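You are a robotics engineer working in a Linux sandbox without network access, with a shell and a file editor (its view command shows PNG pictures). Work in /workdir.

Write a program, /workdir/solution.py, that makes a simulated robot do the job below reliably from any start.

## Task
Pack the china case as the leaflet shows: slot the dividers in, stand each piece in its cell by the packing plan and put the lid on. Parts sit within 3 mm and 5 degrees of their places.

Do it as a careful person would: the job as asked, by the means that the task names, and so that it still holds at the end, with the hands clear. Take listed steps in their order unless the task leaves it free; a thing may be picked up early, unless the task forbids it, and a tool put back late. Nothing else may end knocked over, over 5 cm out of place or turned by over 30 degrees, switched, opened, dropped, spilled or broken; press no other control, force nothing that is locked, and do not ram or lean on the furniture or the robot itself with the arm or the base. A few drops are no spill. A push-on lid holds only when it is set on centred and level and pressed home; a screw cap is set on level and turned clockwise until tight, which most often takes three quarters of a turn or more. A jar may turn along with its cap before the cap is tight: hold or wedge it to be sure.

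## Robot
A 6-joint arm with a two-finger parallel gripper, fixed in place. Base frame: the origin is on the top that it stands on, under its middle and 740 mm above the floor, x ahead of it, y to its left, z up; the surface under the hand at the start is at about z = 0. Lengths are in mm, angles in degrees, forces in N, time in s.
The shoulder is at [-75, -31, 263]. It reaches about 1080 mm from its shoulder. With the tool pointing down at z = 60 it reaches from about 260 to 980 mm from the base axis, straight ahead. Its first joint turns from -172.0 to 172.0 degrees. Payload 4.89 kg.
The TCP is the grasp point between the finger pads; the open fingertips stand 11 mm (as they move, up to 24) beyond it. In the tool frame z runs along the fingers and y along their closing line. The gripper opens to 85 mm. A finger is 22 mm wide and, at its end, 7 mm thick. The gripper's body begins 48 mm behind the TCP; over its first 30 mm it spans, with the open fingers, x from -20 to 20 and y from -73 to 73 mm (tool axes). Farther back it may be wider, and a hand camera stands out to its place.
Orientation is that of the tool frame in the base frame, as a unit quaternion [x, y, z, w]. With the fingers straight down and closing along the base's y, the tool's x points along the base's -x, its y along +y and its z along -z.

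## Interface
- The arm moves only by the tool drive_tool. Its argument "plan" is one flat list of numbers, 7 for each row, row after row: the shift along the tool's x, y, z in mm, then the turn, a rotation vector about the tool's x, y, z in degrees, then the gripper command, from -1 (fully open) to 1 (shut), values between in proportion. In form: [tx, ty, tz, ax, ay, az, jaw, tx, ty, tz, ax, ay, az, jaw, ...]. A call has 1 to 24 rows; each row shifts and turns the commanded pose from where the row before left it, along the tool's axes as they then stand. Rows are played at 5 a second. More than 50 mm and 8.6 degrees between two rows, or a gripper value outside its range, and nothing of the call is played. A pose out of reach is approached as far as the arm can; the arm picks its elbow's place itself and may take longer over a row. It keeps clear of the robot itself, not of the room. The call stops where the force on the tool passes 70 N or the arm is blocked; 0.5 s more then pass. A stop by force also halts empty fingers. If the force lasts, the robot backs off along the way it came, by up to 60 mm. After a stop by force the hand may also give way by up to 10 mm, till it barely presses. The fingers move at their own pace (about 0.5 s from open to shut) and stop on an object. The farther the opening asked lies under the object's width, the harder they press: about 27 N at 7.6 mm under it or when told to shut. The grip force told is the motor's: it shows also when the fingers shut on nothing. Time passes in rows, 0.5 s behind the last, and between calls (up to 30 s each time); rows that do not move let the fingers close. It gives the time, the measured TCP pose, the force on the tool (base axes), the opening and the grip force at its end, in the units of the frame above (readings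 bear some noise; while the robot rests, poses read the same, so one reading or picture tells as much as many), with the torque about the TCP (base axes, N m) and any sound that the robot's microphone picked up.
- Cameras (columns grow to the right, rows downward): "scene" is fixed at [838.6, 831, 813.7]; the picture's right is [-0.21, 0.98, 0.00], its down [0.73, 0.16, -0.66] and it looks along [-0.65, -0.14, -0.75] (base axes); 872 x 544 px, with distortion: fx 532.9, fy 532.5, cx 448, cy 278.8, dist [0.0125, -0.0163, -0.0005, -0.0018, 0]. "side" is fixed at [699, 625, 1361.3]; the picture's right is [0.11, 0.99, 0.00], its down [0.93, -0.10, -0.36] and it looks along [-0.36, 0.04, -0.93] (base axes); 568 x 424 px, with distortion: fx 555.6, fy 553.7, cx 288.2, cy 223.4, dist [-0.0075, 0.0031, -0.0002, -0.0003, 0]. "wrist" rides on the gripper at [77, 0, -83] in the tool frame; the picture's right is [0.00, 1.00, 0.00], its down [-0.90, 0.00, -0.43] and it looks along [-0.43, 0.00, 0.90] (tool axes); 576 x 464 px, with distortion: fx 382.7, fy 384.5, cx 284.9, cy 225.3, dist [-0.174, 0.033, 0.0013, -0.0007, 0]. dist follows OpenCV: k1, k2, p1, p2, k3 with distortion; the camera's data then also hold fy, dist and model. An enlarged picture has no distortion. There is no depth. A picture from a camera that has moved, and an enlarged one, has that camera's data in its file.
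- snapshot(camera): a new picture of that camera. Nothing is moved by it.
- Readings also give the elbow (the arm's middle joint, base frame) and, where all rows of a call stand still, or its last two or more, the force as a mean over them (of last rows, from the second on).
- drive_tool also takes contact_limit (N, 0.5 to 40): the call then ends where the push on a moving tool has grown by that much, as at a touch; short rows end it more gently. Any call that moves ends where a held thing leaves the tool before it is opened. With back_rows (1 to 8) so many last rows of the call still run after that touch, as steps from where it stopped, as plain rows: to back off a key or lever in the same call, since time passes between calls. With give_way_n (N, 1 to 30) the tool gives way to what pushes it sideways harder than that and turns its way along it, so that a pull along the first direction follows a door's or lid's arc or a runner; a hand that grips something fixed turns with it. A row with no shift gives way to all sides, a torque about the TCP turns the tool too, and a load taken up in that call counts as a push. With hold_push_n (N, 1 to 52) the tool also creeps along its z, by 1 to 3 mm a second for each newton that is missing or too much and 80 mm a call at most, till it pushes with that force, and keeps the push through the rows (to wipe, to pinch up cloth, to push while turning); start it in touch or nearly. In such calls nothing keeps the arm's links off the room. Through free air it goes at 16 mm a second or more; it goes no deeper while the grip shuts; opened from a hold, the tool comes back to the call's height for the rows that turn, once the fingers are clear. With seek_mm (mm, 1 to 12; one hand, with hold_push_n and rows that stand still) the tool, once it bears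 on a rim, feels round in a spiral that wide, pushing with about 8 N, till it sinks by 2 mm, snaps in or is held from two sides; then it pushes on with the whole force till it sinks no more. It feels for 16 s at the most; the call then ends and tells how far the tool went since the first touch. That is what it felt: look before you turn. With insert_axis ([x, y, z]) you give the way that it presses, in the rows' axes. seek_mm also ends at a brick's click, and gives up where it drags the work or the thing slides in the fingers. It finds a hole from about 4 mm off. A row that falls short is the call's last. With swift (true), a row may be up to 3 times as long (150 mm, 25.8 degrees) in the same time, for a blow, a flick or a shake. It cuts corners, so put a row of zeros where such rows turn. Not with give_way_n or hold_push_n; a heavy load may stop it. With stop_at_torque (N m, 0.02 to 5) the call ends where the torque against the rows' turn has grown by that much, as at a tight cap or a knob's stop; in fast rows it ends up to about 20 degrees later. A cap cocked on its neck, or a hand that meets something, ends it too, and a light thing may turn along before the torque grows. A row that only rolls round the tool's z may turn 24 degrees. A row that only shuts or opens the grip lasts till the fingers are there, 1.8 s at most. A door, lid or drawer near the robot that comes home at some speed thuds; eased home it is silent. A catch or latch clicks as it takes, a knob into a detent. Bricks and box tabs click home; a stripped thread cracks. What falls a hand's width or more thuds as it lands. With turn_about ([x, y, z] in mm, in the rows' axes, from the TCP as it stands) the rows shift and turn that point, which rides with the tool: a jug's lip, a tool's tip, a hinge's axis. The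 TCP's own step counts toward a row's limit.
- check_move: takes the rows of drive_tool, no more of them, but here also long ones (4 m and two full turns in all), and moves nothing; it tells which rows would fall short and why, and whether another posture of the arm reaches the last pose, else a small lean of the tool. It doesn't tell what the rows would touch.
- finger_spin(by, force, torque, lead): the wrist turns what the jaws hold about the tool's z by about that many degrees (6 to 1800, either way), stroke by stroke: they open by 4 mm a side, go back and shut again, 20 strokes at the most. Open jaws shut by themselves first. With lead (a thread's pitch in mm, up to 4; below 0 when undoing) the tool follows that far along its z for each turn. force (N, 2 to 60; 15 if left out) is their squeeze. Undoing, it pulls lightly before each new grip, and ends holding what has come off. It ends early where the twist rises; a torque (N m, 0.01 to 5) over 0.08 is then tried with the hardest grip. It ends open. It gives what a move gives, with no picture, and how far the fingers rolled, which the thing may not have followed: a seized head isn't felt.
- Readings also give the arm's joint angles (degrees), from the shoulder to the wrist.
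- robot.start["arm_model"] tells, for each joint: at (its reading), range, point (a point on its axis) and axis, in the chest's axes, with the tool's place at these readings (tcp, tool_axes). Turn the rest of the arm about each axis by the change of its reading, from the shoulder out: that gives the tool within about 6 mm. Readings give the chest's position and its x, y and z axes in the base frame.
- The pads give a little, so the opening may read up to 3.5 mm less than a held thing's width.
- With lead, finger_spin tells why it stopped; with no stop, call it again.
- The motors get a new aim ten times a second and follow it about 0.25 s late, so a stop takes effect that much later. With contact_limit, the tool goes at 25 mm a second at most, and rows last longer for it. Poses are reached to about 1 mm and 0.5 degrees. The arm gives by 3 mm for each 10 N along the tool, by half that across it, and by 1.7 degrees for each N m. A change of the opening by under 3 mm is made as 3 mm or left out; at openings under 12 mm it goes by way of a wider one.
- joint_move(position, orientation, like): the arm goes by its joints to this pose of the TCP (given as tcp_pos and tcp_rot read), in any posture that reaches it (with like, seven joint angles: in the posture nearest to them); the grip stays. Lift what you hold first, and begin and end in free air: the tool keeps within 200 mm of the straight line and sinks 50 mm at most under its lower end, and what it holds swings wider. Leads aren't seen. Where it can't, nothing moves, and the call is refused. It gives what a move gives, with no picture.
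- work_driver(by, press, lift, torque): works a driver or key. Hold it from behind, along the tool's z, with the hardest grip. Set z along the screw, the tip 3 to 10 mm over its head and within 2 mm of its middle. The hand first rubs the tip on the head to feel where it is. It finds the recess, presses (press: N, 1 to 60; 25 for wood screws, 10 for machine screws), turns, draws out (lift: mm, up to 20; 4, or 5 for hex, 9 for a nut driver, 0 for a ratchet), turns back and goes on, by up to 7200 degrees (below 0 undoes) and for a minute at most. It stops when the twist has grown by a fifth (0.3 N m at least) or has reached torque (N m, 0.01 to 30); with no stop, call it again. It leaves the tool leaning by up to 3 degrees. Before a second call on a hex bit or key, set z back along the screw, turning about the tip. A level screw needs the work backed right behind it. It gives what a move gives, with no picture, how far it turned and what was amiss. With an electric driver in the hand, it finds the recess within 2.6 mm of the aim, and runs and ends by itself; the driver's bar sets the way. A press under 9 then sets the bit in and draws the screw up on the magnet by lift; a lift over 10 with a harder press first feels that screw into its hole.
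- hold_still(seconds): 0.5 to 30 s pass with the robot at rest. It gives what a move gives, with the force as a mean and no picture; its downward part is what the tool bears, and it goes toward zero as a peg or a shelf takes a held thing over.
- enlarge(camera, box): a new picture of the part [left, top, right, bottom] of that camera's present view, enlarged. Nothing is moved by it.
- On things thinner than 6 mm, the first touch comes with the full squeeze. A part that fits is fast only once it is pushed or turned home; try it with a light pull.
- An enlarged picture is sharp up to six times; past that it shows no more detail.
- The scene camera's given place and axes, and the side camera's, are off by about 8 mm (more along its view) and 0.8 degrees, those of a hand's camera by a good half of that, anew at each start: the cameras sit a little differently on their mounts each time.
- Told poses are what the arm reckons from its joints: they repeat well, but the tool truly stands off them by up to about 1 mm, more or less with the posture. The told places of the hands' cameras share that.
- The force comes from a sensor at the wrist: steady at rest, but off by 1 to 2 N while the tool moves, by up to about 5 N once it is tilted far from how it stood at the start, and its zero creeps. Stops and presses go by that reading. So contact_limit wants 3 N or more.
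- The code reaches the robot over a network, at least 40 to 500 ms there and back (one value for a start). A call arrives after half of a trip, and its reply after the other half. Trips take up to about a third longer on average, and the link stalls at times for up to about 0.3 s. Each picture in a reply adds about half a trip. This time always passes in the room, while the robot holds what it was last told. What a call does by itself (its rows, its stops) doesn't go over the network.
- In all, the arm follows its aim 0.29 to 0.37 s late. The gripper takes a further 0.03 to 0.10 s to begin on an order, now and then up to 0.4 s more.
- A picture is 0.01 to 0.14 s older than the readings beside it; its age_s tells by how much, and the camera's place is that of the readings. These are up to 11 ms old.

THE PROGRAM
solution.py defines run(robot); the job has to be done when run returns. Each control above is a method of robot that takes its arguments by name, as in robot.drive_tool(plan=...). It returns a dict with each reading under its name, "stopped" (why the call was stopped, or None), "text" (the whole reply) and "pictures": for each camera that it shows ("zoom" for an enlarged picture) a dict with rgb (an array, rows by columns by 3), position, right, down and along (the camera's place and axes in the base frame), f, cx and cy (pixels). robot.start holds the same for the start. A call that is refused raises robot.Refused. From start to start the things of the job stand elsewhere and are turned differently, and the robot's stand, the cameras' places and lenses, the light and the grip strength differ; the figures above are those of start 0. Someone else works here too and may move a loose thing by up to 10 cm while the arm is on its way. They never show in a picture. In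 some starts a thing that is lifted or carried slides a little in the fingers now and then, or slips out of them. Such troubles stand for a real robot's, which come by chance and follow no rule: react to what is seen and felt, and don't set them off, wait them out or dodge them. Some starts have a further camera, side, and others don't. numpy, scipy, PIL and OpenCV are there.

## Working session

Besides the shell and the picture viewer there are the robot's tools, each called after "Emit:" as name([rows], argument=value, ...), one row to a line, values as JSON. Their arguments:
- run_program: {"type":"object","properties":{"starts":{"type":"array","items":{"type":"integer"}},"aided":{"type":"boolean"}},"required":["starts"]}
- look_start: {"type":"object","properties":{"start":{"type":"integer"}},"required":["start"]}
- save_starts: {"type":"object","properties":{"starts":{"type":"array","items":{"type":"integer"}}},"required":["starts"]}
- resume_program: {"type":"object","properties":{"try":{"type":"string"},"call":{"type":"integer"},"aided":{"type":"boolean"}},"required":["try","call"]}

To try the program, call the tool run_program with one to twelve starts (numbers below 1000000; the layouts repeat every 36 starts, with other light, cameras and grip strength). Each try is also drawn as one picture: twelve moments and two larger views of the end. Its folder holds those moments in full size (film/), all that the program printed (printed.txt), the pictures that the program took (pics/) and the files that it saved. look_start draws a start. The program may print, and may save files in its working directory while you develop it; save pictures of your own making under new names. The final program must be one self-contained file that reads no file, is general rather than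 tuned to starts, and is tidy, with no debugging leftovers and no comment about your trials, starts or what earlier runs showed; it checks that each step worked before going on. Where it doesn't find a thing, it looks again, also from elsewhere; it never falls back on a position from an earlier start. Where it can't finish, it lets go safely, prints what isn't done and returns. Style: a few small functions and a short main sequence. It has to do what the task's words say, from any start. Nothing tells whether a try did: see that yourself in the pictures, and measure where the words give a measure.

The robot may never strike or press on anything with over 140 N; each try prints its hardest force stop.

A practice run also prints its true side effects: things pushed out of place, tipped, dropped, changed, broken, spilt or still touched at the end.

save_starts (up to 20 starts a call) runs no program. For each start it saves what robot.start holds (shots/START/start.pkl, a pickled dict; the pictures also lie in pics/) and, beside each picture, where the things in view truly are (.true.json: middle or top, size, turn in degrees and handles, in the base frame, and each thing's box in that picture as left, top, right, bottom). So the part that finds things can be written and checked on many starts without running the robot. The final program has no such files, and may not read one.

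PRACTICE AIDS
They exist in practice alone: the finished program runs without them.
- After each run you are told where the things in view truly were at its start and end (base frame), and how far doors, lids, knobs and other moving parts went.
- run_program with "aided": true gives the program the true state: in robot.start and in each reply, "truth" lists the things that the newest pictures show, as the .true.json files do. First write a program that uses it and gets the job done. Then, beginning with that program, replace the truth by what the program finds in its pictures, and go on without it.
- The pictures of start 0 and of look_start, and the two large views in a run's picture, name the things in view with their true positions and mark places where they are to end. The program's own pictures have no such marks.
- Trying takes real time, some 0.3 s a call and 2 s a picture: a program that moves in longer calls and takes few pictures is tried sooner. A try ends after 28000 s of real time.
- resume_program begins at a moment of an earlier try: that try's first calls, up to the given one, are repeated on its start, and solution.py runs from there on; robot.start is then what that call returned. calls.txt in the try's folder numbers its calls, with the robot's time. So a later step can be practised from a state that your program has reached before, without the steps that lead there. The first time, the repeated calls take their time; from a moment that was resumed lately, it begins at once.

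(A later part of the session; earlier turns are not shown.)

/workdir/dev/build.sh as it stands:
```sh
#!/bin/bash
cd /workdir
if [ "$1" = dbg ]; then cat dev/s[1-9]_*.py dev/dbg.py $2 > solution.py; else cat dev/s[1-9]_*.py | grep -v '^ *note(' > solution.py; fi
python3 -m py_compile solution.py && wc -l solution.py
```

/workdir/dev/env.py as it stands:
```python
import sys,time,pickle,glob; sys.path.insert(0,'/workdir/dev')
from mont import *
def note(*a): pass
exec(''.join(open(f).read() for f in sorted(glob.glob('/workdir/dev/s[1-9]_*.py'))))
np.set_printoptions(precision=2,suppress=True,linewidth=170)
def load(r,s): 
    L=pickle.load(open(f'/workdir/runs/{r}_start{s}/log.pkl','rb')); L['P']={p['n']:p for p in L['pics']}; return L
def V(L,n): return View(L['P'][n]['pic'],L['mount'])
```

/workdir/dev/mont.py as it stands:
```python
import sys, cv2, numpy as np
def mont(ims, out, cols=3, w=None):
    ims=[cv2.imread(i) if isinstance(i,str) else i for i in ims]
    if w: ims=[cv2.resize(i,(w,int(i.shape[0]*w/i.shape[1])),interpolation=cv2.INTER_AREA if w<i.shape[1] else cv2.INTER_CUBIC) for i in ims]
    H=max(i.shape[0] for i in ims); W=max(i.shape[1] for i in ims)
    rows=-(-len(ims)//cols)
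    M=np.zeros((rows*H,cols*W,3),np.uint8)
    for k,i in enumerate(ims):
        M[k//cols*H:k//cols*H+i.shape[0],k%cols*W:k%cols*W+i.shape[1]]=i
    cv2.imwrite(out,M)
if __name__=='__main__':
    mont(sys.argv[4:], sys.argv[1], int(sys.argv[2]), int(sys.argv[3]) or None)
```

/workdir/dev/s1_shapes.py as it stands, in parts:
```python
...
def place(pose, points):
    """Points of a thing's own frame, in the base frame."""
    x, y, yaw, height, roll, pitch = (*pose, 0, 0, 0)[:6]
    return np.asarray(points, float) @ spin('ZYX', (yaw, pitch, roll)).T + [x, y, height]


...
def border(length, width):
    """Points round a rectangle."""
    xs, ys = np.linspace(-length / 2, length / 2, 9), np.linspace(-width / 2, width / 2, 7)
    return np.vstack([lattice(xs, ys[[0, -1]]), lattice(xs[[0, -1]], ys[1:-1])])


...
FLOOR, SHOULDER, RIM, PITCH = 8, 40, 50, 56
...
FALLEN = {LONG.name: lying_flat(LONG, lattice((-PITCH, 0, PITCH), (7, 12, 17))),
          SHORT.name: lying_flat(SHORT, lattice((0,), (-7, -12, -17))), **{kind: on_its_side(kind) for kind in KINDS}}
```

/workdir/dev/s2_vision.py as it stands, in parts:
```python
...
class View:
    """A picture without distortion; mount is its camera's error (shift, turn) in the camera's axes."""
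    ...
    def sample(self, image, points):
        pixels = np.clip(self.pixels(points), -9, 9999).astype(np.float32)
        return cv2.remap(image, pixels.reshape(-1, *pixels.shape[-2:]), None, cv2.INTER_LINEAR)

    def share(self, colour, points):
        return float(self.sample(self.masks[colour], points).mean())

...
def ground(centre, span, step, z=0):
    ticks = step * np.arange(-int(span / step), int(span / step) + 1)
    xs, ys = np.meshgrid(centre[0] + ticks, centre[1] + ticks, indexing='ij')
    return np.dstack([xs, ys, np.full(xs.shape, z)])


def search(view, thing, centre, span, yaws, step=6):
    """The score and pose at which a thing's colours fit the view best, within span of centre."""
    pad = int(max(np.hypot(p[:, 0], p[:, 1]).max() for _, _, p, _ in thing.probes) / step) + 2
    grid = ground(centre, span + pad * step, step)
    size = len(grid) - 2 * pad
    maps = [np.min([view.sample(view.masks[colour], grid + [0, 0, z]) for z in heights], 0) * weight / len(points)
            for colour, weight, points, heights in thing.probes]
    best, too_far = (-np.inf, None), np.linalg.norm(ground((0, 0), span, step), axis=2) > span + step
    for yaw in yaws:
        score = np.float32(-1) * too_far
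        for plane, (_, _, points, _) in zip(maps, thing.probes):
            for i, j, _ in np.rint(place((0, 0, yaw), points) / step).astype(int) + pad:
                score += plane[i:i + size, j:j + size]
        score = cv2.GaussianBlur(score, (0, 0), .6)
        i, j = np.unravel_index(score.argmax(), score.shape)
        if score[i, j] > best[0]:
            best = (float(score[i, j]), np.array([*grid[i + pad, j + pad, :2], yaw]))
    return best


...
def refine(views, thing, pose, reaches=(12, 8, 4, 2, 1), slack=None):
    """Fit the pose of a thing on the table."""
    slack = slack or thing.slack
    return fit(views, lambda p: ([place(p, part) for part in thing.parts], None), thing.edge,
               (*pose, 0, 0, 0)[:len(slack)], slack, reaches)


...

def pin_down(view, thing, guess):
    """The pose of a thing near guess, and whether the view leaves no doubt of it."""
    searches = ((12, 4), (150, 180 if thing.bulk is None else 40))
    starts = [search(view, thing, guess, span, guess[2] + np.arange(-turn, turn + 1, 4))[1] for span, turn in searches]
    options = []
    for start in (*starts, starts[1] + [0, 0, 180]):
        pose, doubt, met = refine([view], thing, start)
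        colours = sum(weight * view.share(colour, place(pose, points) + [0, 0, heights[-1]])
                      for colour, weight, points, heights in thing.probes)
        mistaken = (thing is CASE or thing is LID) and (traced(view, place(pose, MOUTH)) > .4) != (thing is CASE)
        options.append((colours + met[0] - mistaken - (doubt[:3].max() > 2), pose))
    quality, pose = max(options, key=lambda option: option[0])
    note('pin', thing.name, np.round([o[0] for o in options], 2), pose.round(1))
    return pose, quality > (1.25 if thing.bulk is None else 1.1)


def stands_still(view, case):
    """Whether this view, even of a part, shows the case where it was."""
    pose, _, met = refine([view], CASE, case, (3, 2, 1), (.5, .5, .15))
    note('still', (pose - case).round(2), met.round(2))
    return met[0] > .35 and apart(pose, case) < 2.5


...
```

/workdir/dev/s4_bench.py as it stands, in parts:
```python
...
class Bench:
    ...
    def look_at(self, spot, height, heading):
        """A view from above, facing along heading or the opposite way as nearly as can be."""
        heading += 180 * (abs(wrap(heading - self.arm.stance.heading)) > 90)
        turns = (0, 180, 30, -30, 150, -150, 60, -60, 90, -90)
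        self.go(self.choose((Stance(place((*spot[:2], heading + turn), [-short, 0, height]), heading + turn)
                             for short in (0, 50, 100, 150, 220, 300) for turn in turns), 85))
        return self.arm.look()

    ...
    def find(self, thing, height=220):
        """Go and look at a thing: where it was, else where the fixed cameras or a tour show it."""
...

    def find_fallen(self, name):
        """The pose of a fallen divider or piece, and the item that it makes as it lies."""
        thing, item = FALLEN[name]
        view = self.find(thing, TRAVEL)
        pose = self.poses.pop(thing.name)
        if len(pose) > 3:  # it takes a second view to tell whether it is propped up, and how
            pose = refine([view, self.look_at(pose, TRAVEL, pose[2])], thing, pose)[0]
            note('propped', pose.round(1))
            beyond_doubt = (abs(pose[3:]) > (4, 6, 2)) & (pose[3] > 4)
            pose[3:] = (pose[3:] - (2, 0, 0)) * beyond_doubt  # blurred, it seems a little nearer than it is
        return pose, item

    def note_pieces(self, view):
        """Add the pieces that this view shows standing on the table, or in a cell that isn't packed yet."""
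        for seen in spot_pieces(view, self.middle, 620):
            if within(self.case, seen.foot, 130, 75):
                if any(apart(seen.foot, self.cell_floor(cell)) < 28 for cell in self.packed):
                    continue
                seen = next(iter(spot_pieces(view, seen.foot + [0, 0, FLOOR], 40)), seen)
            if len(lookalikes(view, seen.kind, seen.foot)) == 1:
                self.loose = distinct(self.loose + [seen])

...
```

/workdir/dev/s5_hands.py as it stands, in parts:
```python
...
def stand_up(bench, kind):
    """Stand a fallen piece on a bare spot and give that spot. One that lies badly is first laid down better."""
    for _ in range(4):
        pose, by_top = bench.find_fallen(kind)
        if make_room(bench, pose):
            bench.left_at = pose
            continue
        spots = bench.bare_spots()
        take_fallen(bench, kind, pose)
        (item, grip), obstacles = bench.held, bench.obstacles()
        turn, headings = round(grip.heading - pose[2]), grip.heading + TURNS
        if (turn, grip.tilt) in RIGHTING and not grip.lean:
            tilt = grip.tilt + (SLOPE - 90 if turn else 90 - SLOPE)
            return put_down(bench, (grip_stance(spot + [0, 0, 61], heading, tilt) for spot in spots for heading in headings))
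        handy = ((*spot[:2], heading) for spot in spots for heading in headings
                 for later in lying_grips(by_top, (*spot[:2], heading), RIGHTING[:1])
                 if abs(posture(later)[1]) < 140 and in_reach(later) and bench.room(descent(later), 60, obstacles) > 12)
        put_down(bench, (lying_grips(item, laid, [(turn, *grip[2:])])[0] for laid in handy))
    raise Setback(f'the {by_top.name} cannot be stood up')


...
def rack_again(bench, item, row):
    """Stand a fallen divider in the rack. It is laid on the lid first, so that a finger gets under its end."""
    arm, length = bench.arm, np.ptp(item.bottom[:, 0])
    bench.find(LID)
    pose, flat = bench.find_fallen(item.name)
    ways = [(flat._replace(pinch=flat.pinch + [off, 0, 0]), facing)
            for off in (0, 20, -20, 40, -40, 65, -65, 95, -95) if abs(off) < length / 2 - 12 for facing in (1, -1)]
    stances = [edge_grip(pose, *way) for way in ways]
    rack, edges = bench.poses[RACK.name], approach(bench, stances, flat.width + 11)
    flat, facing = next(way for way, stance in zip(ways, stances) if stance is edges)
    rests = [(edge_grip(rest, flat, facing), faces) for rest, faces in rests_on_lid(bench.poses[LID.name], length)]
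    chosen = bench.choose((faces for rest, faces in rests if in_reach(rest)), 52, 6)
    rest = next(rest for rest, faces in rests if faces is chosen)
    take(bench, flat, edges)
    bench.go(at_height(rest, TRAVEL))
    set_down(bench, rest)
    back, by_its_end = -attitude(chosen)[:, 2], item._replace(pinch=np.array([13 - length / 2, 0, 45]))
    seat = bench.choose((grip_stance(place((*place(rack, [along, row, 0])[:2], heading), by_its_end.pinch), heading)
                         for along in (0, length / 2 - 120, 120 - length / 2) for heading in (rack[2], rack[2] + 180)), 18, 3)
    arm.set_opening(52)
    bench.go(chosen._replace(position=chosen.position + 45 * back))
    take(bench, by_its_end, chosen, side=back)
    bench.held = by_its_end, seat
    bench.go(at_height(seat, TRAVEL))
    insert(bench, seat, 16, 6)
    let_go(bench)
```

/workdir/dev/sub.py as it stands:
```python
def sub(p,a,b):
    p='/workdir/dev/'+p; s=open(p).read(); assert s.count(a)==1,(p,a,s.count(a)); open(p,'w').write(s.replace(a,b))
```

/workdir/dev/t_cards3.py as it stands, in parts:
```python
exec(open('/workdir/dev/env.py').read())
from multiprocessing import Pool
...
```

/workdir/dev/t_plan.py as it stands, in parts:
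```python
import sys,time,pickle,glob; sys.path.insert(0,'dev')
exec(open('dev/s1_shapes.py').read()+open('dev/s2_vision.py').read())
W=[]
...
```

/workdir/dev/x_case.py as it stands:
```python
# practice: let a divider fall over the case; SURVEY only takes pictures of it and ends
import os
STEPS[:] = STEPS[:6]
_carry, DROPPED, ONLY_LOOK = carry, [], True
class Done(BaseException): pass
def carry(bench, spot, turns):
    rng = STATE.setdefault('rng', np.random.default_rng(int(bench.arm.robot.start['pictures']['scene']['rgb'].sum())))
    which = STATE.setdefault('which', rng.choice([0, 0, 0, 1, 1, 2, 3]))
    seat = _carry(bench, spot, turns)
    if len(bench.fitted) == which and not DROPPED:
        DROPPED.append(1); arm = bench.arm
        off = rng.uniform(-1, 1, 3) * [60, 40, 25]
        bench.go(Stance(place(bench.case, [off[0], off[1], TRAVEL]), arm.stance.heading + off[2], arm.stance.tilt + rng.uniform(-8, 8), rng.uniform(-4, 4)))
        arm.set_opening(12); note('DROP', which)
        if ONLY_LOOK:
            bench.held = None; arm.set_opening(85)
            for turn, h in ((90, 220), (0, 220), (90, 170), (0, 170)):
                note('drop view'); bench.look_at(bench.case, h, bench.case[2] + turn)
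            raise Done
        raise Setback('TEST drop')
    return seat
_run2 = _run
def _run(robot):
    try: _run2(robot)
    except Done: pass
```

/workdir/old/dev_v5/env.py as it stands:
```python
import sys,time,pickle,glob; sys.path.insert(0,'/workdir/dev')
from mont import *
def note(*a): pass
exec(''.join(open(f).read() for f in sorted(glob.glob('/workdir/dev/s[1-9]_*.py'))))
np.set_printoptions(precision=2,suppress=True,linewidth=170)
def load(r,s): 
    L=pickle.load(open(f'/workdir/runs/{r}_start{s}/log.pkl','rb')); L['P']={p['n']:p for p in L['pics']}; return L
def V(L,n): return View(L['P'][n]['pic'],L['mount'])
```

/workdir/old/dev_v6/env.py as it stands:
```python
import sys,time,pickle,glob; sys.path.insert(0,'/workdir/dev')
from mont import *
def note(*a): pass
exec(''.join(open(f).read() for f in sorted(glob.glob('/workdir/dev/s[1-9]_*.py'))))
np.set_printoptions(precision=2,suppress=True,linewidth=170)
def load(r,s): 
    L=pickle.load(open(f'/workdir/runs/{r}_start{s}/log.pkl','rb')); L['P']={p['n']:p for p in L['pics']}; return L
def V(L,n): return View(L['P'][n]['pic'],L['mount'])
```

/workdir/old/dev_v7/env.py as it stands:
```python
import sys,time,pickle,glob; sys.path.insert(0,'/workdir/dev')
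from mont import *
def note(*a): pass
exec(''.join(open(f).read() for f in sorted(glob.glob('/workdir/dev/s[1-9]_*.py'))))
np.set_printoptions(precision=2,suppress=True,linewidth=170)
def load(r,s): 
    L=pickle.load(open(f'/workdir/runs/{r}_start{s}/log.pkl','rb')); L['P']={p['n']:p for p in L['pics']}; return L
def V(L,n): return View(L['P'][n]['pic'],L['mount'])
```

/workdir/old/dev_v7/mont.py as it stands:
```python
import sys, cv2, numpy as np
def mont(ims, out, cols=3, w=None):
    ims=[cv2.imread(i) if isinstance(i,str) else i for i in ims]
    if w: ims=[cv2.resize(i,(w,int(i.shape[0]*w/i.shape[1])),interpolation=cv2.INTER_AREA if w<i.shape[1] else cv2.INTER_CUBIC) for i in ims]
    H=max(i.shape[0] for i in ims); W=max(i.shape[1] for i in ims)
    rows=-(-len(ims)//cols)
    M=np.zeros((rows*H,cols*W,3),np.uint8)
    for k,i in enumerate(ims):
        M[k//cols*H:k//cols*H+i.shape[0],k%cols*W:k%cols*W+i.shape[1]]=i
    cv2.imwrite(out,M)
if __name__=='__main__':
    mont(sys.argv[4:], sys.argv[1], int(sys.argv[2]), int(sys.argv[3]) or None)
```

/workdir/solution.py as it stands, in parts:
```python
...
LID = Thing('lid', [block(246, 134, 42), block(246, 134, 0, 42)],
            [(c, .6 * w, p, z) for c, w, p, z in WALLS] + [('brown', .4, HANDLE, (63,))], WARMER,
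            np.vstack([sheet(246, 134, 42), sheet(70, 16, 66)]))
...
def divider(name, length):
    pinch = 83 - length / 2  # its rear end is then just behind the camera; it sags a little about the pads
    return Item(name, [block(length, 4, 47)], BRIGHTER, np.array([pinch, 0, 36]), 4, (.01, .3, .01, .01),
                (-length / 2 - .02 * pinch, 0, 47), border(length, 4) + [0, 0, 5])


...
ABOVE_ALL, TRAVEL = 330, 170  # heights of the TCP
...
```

View /workdir/v/a.png

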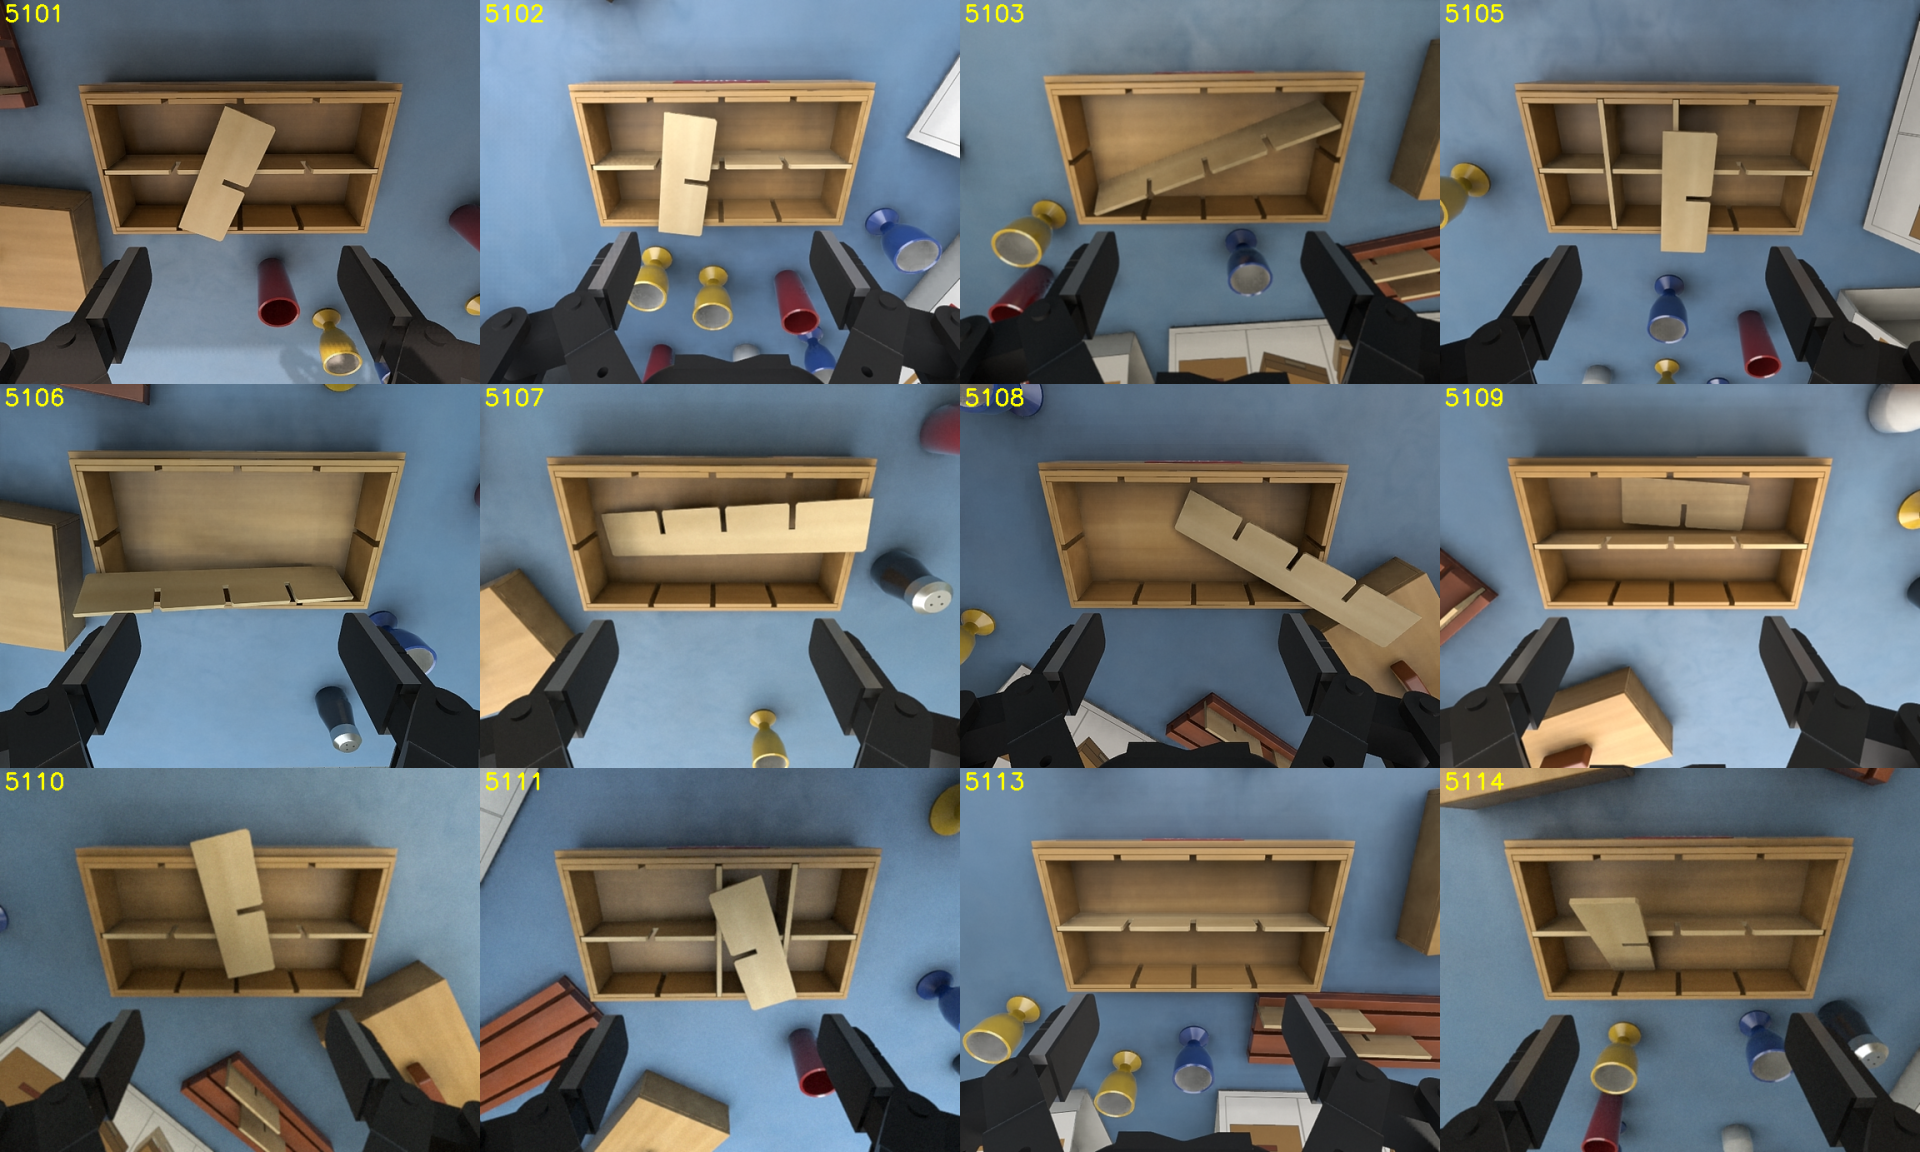

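```bash
cd /workdir && cat > /tmp/m.py <<'E'
exec(open('/workdir/dev/env.py').read())
ims=[]
for d in sorted(glob.glob('/workdir/runs/047_*')):
    P=pickle.load(open(d+'/log.pkl','rb'))['pics']
    p=[p for p in P if p['camera']=='wrist'][-2]
    v=View(p['pic'],np.zeros(6)); logs=np.log(cv2.GaussianBlur(v.rgb,(0,0),1)+8)
    a=logs[...,0]-logs[...,1]; b=logs@np.float32([.5,.5,-1])
    m=v.masks['tan']>0
    h=a-.2*b; h=h-np.median(h[m])
    im=cv2.applyColorMap(np.clip(128-h*1500,0,255).astype(np.uint8),cv2.COLORMAP_JET)*m[...,None]
    im=im.astype(np.uint8).copy(); cv2.putText(im,d[-4:],(5,25),0,.9,(0,255,255),2); ims.append(im[:330])
mont(ims,'/workdir/v/a.png',4,480)
E
python3 /tmp/m.py
```

```text
(no output)
```

View /workdir/v/a.png

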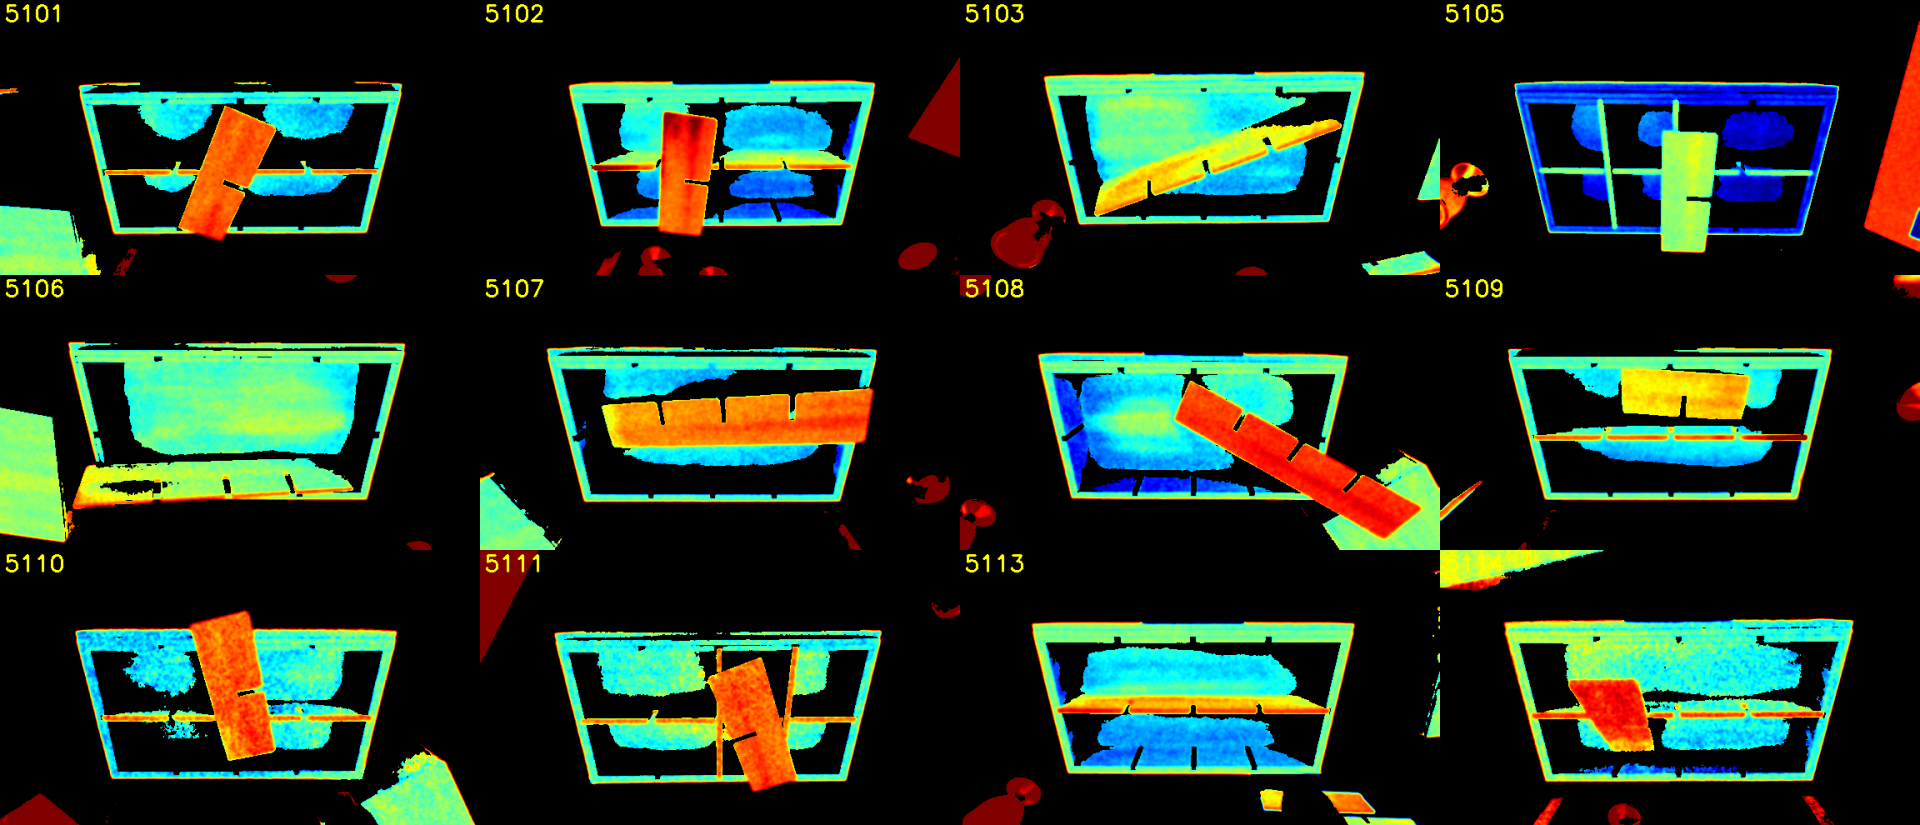

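```bash
cd /workdir && python3 - <<'E'
exec(open('/workdir/dev/sub.py').read())
sub('s2_vision.py','''def search(view, thing, centre, span, yaws, step=6):''','''def search(view, thing, centre, span, yaws, step=6, height=0):''')
sub('s2_vision.py','''    grid = ground(centre, span + pad * step, step)
    size''','''    grid = ground(centre, span + pad * step, step, height)
    size''')
sub('s2_vision.py','''def pin_down(view, thing, guess):''','''def colour_match(view, thing, pose):
    return sum(weight * view.share(colour, place(pose, points) + [0, 0, heights[-1]])
               for colour, weight, points, heights in thing.probes)


def pin_down(view, thing, guess):''')
sub('s2_vision.py','''        colours = sum(weight * view.share(colour, place(pose, points) + [0, 0, heights[-1]])
                      for colour, weight, points, heights in thing.probes)
''','')
sub('s2_vision.py','options.append((colours + met[0]','options.append((colour_match(view, thing, pose) + met[0]')
sub('s2_vision.py','''def stands_still(view, case):''','''def spot_on_case(views, thing, case):
    """The pose of a divider that has fallen flat on the case, level or sloping; None if none shows there."""
    for view in views:  # its wood is yellower than the case's
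        hue = cv2.GaussianBlur(np.log(view.rgb + 8) @ np.float32([.9, -1.1, .2]), (0, 0), 1)
        view.masks['tan'] *= hue < np.median(view.sample(hue, place(case, border(230, 118)) + [0, 0, RIM])) - .025
    thing, options = thing._replace(probes=thing.probes[:3]), []
    guess = search(views[0], thing, case, 130, range(0, 180, 4), 4, SHOULDER)[1]
    for height, pitch in ((RIM, 0), (36, 14), (36, -14)):
        (*pose, roll, pitch), _, met = refine(views, thing, (*guess, height, 0, pitch))
        for way in ((*pose, roll, pitch), (*np.add(pose, (0, 0, 180, 0)), -roll, -pitch)):
            options.append((np.mean([colour_match(view, thing, way) for view in views] + met), np.array(way)))
    quality, pose = max(options, key=lambda option: option[0])
    note('on case', np.round([o[0] for o in options], 2), pose.round(1))
    return pose if quality > 1.2 else None


def stands_still(view, case):''')
E
cat > dev/t_case.py <<'E'
exec(open('/workdir/dev/env.py').read())
def note(*a): print('   ',*a)
ims=[]
for d in sorted(glob.glob('/workdir/runs/047_*')):
    L=pickle.load(open(d+'/log.pkl','rb')); P=[p for p in L['pics'] if p['camera']=='wrist'][-4:]
    T=[t for p in P for t in p['truth'] if t['name'].endswith('divider') and (t['tilt']>6 or t['centre'][2]>30)][0]
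    print(d[-4:],T['name'],T['centre'],T['yaw'],T['tilt'],T['foot_top_z'])
    for k in (0,2):
        t=time.time(); vs=[View(p['pic'],L['mount']) for p in P[k:k+2]]
        pose=spot_on_case(vs,FALLEN[T['name']][0],L['poses']['case'])
E
python3 dev/t_case.py
```

```text
5101 short divider [602.0, -216.0, 52.0] 22.0 90 [50.0, 54.0]
    on case [1.61 1.41 1.61 1.41 1.61 1.41] [ 601.5 -217.1   21.8   51.1    0.3   -0.2]
    on case [1.63 1.43 1.63 1.43 1.63 1.43] [ 601.4 -217.2   22.    51.2    1.1   -0.3]
5102 short divider [479.0, 123.0, 52.0] -134.0 90 [50.0, 54.0]
    on case [1.65 1.45 1.65 1.45 1.65 1.45] [479.2 122.8  46.2  51.1   0.1  -0.2]
    on case [1.52 1.39 1.52 1.39 1.52 1.39] [479.6 122.6  46.   52.6  -4.4  -0.3]
5103 long divider [593.0, -169.0, 28.0] 151.0 21 [8.0, 48.0]
    on case [0.37 0.37 0.41 0.41 0.34 0.29] [ 693.2 -225.7  338.    47.2  -14.4    0.5]
    on case [0.38 0.38 0.36 0.36 0.33 0.28] [ 694.3 -225.6  337.8   44.6   -5.2   -1.3]
5105 short divider [637.0, -116.0, 52.0] -52.0 90 [50.0, 54.0]
    on case [1.61 1.41 1.61 1.41 1.61 1.41] [ 636.1 -117.   128.3   52.3    4.3    0.2]
    on case [1.48 1.28 1.48 1.28 1.48 1.28] [ 636.3 -116.8  128.4   51.5    5.5   -0.2]
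5106 long divider [488.0, -317.0, 50.0] 131.0 21 [7.0, 93.0]
    on case [0.38 0.35 0.38 0.33 0.37 0.35] [ 430.4 -307.2  132.6   53.9  -10.9   -8.9]
    on case [0.39 0.36 0.56 0.57 0.21 0.16] [ 465.6 -331.1  311.5   38.1   55.2   11.1]
5107 long divider [661.0, -286.0, 32.0] 139.0 90 [8.0, 56.0]
    on case [1.36 1.56 1.36 1.55 1.36 1.56] [ 661.2 -287.6  318.8   33.2   -3.3  -11.5]
    on case [1.35 1.55 1.35 1.55 1.35 1.55] [ 661.5 -287.6  318.7   32.2    1.5  -11.2]
5108 long divider [425.0, -158.0, 45.0] -24.0 83 [8.0, 81.0]
    on case [1.54 1.37 1.54 1.38 1.54 1.38] [ 424.  -158.   156.5   44.2    9.1  -16.4]
    on case [1.51 1.32 1.51 1.31 1.51 1.31] [ 423.8 -158.   156.5   43.7    9.   -16.5]
5109 short divider [520.0, -407.0, 10.0] 91.0 90 [8.0, 12.0]
    on case [0.55 0.51 0.58 0.57 0.57 0.55] [ 508.9 -403.2   94.4   41.    22.2   -8. ]
    on case [0.51 0.45 0.47 0.44 0.52 0.45] [ 531.5 -394.9   94.5   48.     6.7    0.2]
5110 short divider [535.0, -244.0, 52.0] -68.0 90 [50.0, 54.0]
    on case [1.41 1.61 1.41 1.61 1.41 1.61] [ 535.2 -242.9  291.8   50.2   -3.7    0.1]
    on case [1.36 1.56 1.37 1.57 1.37 1.57] [ 535.4 -243.2  291.7   50.8   -2.8    0.1]
5111 short divider [576.0, -296.0, 52.0] -116.0 90 [50.0, 54.0]
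    on case [1.55 1.35 1.55 1.35 1.55 1.35] [ 575.6 -296.5   63.7   52.2    0.3   -0.1]
    on case [1.52 1.32 1.51 1.31 1.51 1.31] [ 575.7 -296.4   63.5   51.7    0.7    0.5]
5113 short divider [377.0, -304.0, 21.0] 44.0 180 [0.0, 42.0]
    on case [0.37 0.33 0.37 0.33 0.37 0.34] [ 595.2 -251.1  132.    45.8   15.4    0.7]
    on case [0.34 0.32 0.36 0.35 0.34 0.32] [ 595.2 -249.8  132.2   50.2    2.3   -0.6]
5114 short divider [474.0, -288.0, 46.0] 134.0 91 [8.0, 85.0]
    on case [0.57 0.57 0.48 0.48 0.6  0.6 ] [ 451.5 -264.9  137.4   71.5   -8.3  -35.5]
    on case [0.29 0.35 0.28 0.34 0.26 0.34] [ 448.6 -277.8  332.4   41.5    6.4   12. ]
```

```bash
cd /workdir && python3 - <<'E'
exec(open('/workdir/dev/sub.py').read())
s=open('/workdir/dev/s2_vision.py').read()
a=s.index('def spot_on_case'); b=s.index('def stands_still')
s=s[:a]+'''def spot_on_top(views, thing, box):
    """The pose of a divider that has fallen flat on the case or lid, level or sloping; None if none shows there."""
    for view in views:  # its wood is yellower than theirs
        hue = cv2.GaussianBlur(np.log(view.rgb + 8) @ np.float32([.9, -1.1, .2]), (0, 0), 1)
        view.masks['tan'] *= hue < np.median(view.sample(hue, place(box, border(230, 118)) + [0, 0, RIM])) - .025
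    thing = thing._replace(probes=[probe for probe in thing.probes if probe[0] == 'tan'])
    guess = search(views[0], thing, box, 130, range(0, 180, 4), 4, SHOULDER)[1]
    pose, _, met = refine(views, thing, (*guess, SHOULDER + 4), (12, 12, 8, 4, 2, 1))
    colours, pose = max(((np.mean([colour_match(view, thing, way) for view in views]), way)
                         for way in (pose, pose * [1, 1, 1, 1, -1, -1] + [0, 0, 180, 0, 0, 0])), key=lambda found: found[0])
    note('on top', round(colours, 2), met.round(2), pose.round(1))
    return pose if colours + met.mean() > 1.1 else None


'''+s[b:]
open('/workdir/dev/s2_vision.py','w').write(s)
s=open('/workdir/dev/s4_bench.py').read()
a=s.index('    def find_fallen'); b=s.index('    def note_pieces')
s=s[:a]+'''    def find_fallen(self, thing):
        """A close view of a thing that has fallen on the table, and its pose."""
        return self.find(thing, TRAVEL), self.poses.pop(thing.name)

    def find_flat(self, thing):
        """The pose of a fallen divider. It takes two views to tell whether it is propped up, and how."""
        on_top = (spot_on_top([self.look_at(box, 220, box[2] + turn) for turn in (90, 0)], thing, box)
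                  for box in (self.poses[LID.name], self.case))
        pose = next((pose for pose in on_top if pose is not None), None)
        if pose is None:
            view, pose = self.find_fallen(thing)
            pose = refine([view, self.look_at(pose, TRAVEL, pose[2])], thing, pose)[0]
        note('propped', pose.round(1))
        beyond_doubt = (abs(pose[3:]) > (4, 6, 2)) & (pose[3] > 4)
        pose[3:] = (pose[3:] - (2, 0, 0)) * beyond_doubt  # blurred, it seems a little nearer than it is
        return pose

'''+s[b:]
open('/workdir/dev/s4_bench.py','w').write(s)
sub('s5_hands.py','''    for _ in range(4):
        pose, by_top = bench.find_fallen(kind)
''','''    thing, by_top = FALLEN[kind]
    for _ in range(4):
        pose = bench.find_fallen(thing)[1]
''')
sub('s5_hands.py','''    arm, length = bench.arm, np.ptp(item.bottom[:, 0])
    bench.find(LID)
    pose, flat = bench.find_fallen(item.name)
''','''    arm, length, (thing, flat) = bench.arm, np.ptp(item.bottom[:, 0]), FALLEN[item.name]
    bench.find(LID)
    pose = bench.find_flat(thing)
''')
E
sed -i 's/spot_on_case/spot_on_top/; s/for k in (0,2)/for k in (0,)/' dev/t_case.py; python3 dev/t_case.py; sed -i 's/DROPPED, ONLY_LOOK = carry, \[\], True/DROPPED, ONLY_LOOK = carry, [], False/' dev/x_case.py; dev/build.sh dbg dev/x_case.py; grep -n "find_fallen\|find_flat" solution.py
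```

```text
5101 short divider [602.0, -216.0, 52.0] 22.0 90 [50.0, 54.0]
    on top 0.63 [0.97 0.99] [ 601.5 -217.1   21.9   51.1    0.3   -0.2]
5102 short divider [479.0, 123.0, 52.0] -134.0 90 [50.0, 54.0]
    on top 0.68 [0.98 0.98] [479.2 122.8  46.2  51.1   0.1  -0.2]
5103 long divider [593.0, -169.0, 28.0] 151.0 21 [8.0, 48.0]
    on top 0.23 [0.16 0.13] [ 692.1 -225.5  157.9   51.9   15.1   -2.3]
5105 short divider [637.0, -116.0, 52.0] -52.0 90 [50.0, 54.0]
    on top 0.67 [0.95 0.95] [ 636.1 -117.   128.3   52.3    4.2    0.2]
5106 long divider [488.0, -317.0, 50.0] 131.0 21 [7.0, 93.0]
    on top -0.02 [0.38 0.45] [ 430.3 -307.6  132.6   57.3   -1.8   -8.9]
5107 long divider [661.0, -286.0, 32.0] 139.0 90 [8.0, 56.0]
    on top 0.65 [0.89 0.93] [ 661.2 -287.6  318.8   33.2   -3.3  -11.5]
5108 long divider [425.0, -158.0, 45.0] -24.0 83 [8.0, 81.0]
    on top 0.61 [0.95 0.92] [ 424.  -158.   156.5   44.2    9.1  -16.4]
5109 short divider [520.0, -407.0, 10.0] 91.0 90 [8.0, 12.0]
    on top 0.15 [0.46 0.36] [ 509.  -404.    94.4   40.5   21.8   -8.5]
5110 short divider [535.0, -244.0, 52.0] -68.0 90 [50.0, 54.0]
    on top 0.65 [0.97 0.95] [ 535.2 -242.9  291.8   50.1   -3.6    0.1]
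5111 short divider [576.0, -296.0, 52.0] -116.0 90 [50.0, 54.0]
    on top 0.6 [0.94 0.96] [ 575.6 -296.5   63.7   52.2    0.2   -0.1]
5113 short divider [377.0, -304.0, 21.0] 44.0 180 [0.0, 42.0]
    on top -0.1 [0.53 0.4 ] [ 595.2 -251.1  132.    45.8   15.4    0.6]
5114 short divider [474.0, -288.0, 46.0] 134.0 91 [8.0, 85.0]
    on top 0.11 [0.49 0.44] [ 451.  -264.3  136.8   72.5   -7.8  -36.8]
1539 solution.py
957:    def find_fallen(self, thing):
961:    def find_flat(self, thing):
967:            view, pose = self.find_fallen(thing)
1200:        pose = bench.find_fallen(thing)[1]
1239:    pose = bench.find_flat(thing)
```

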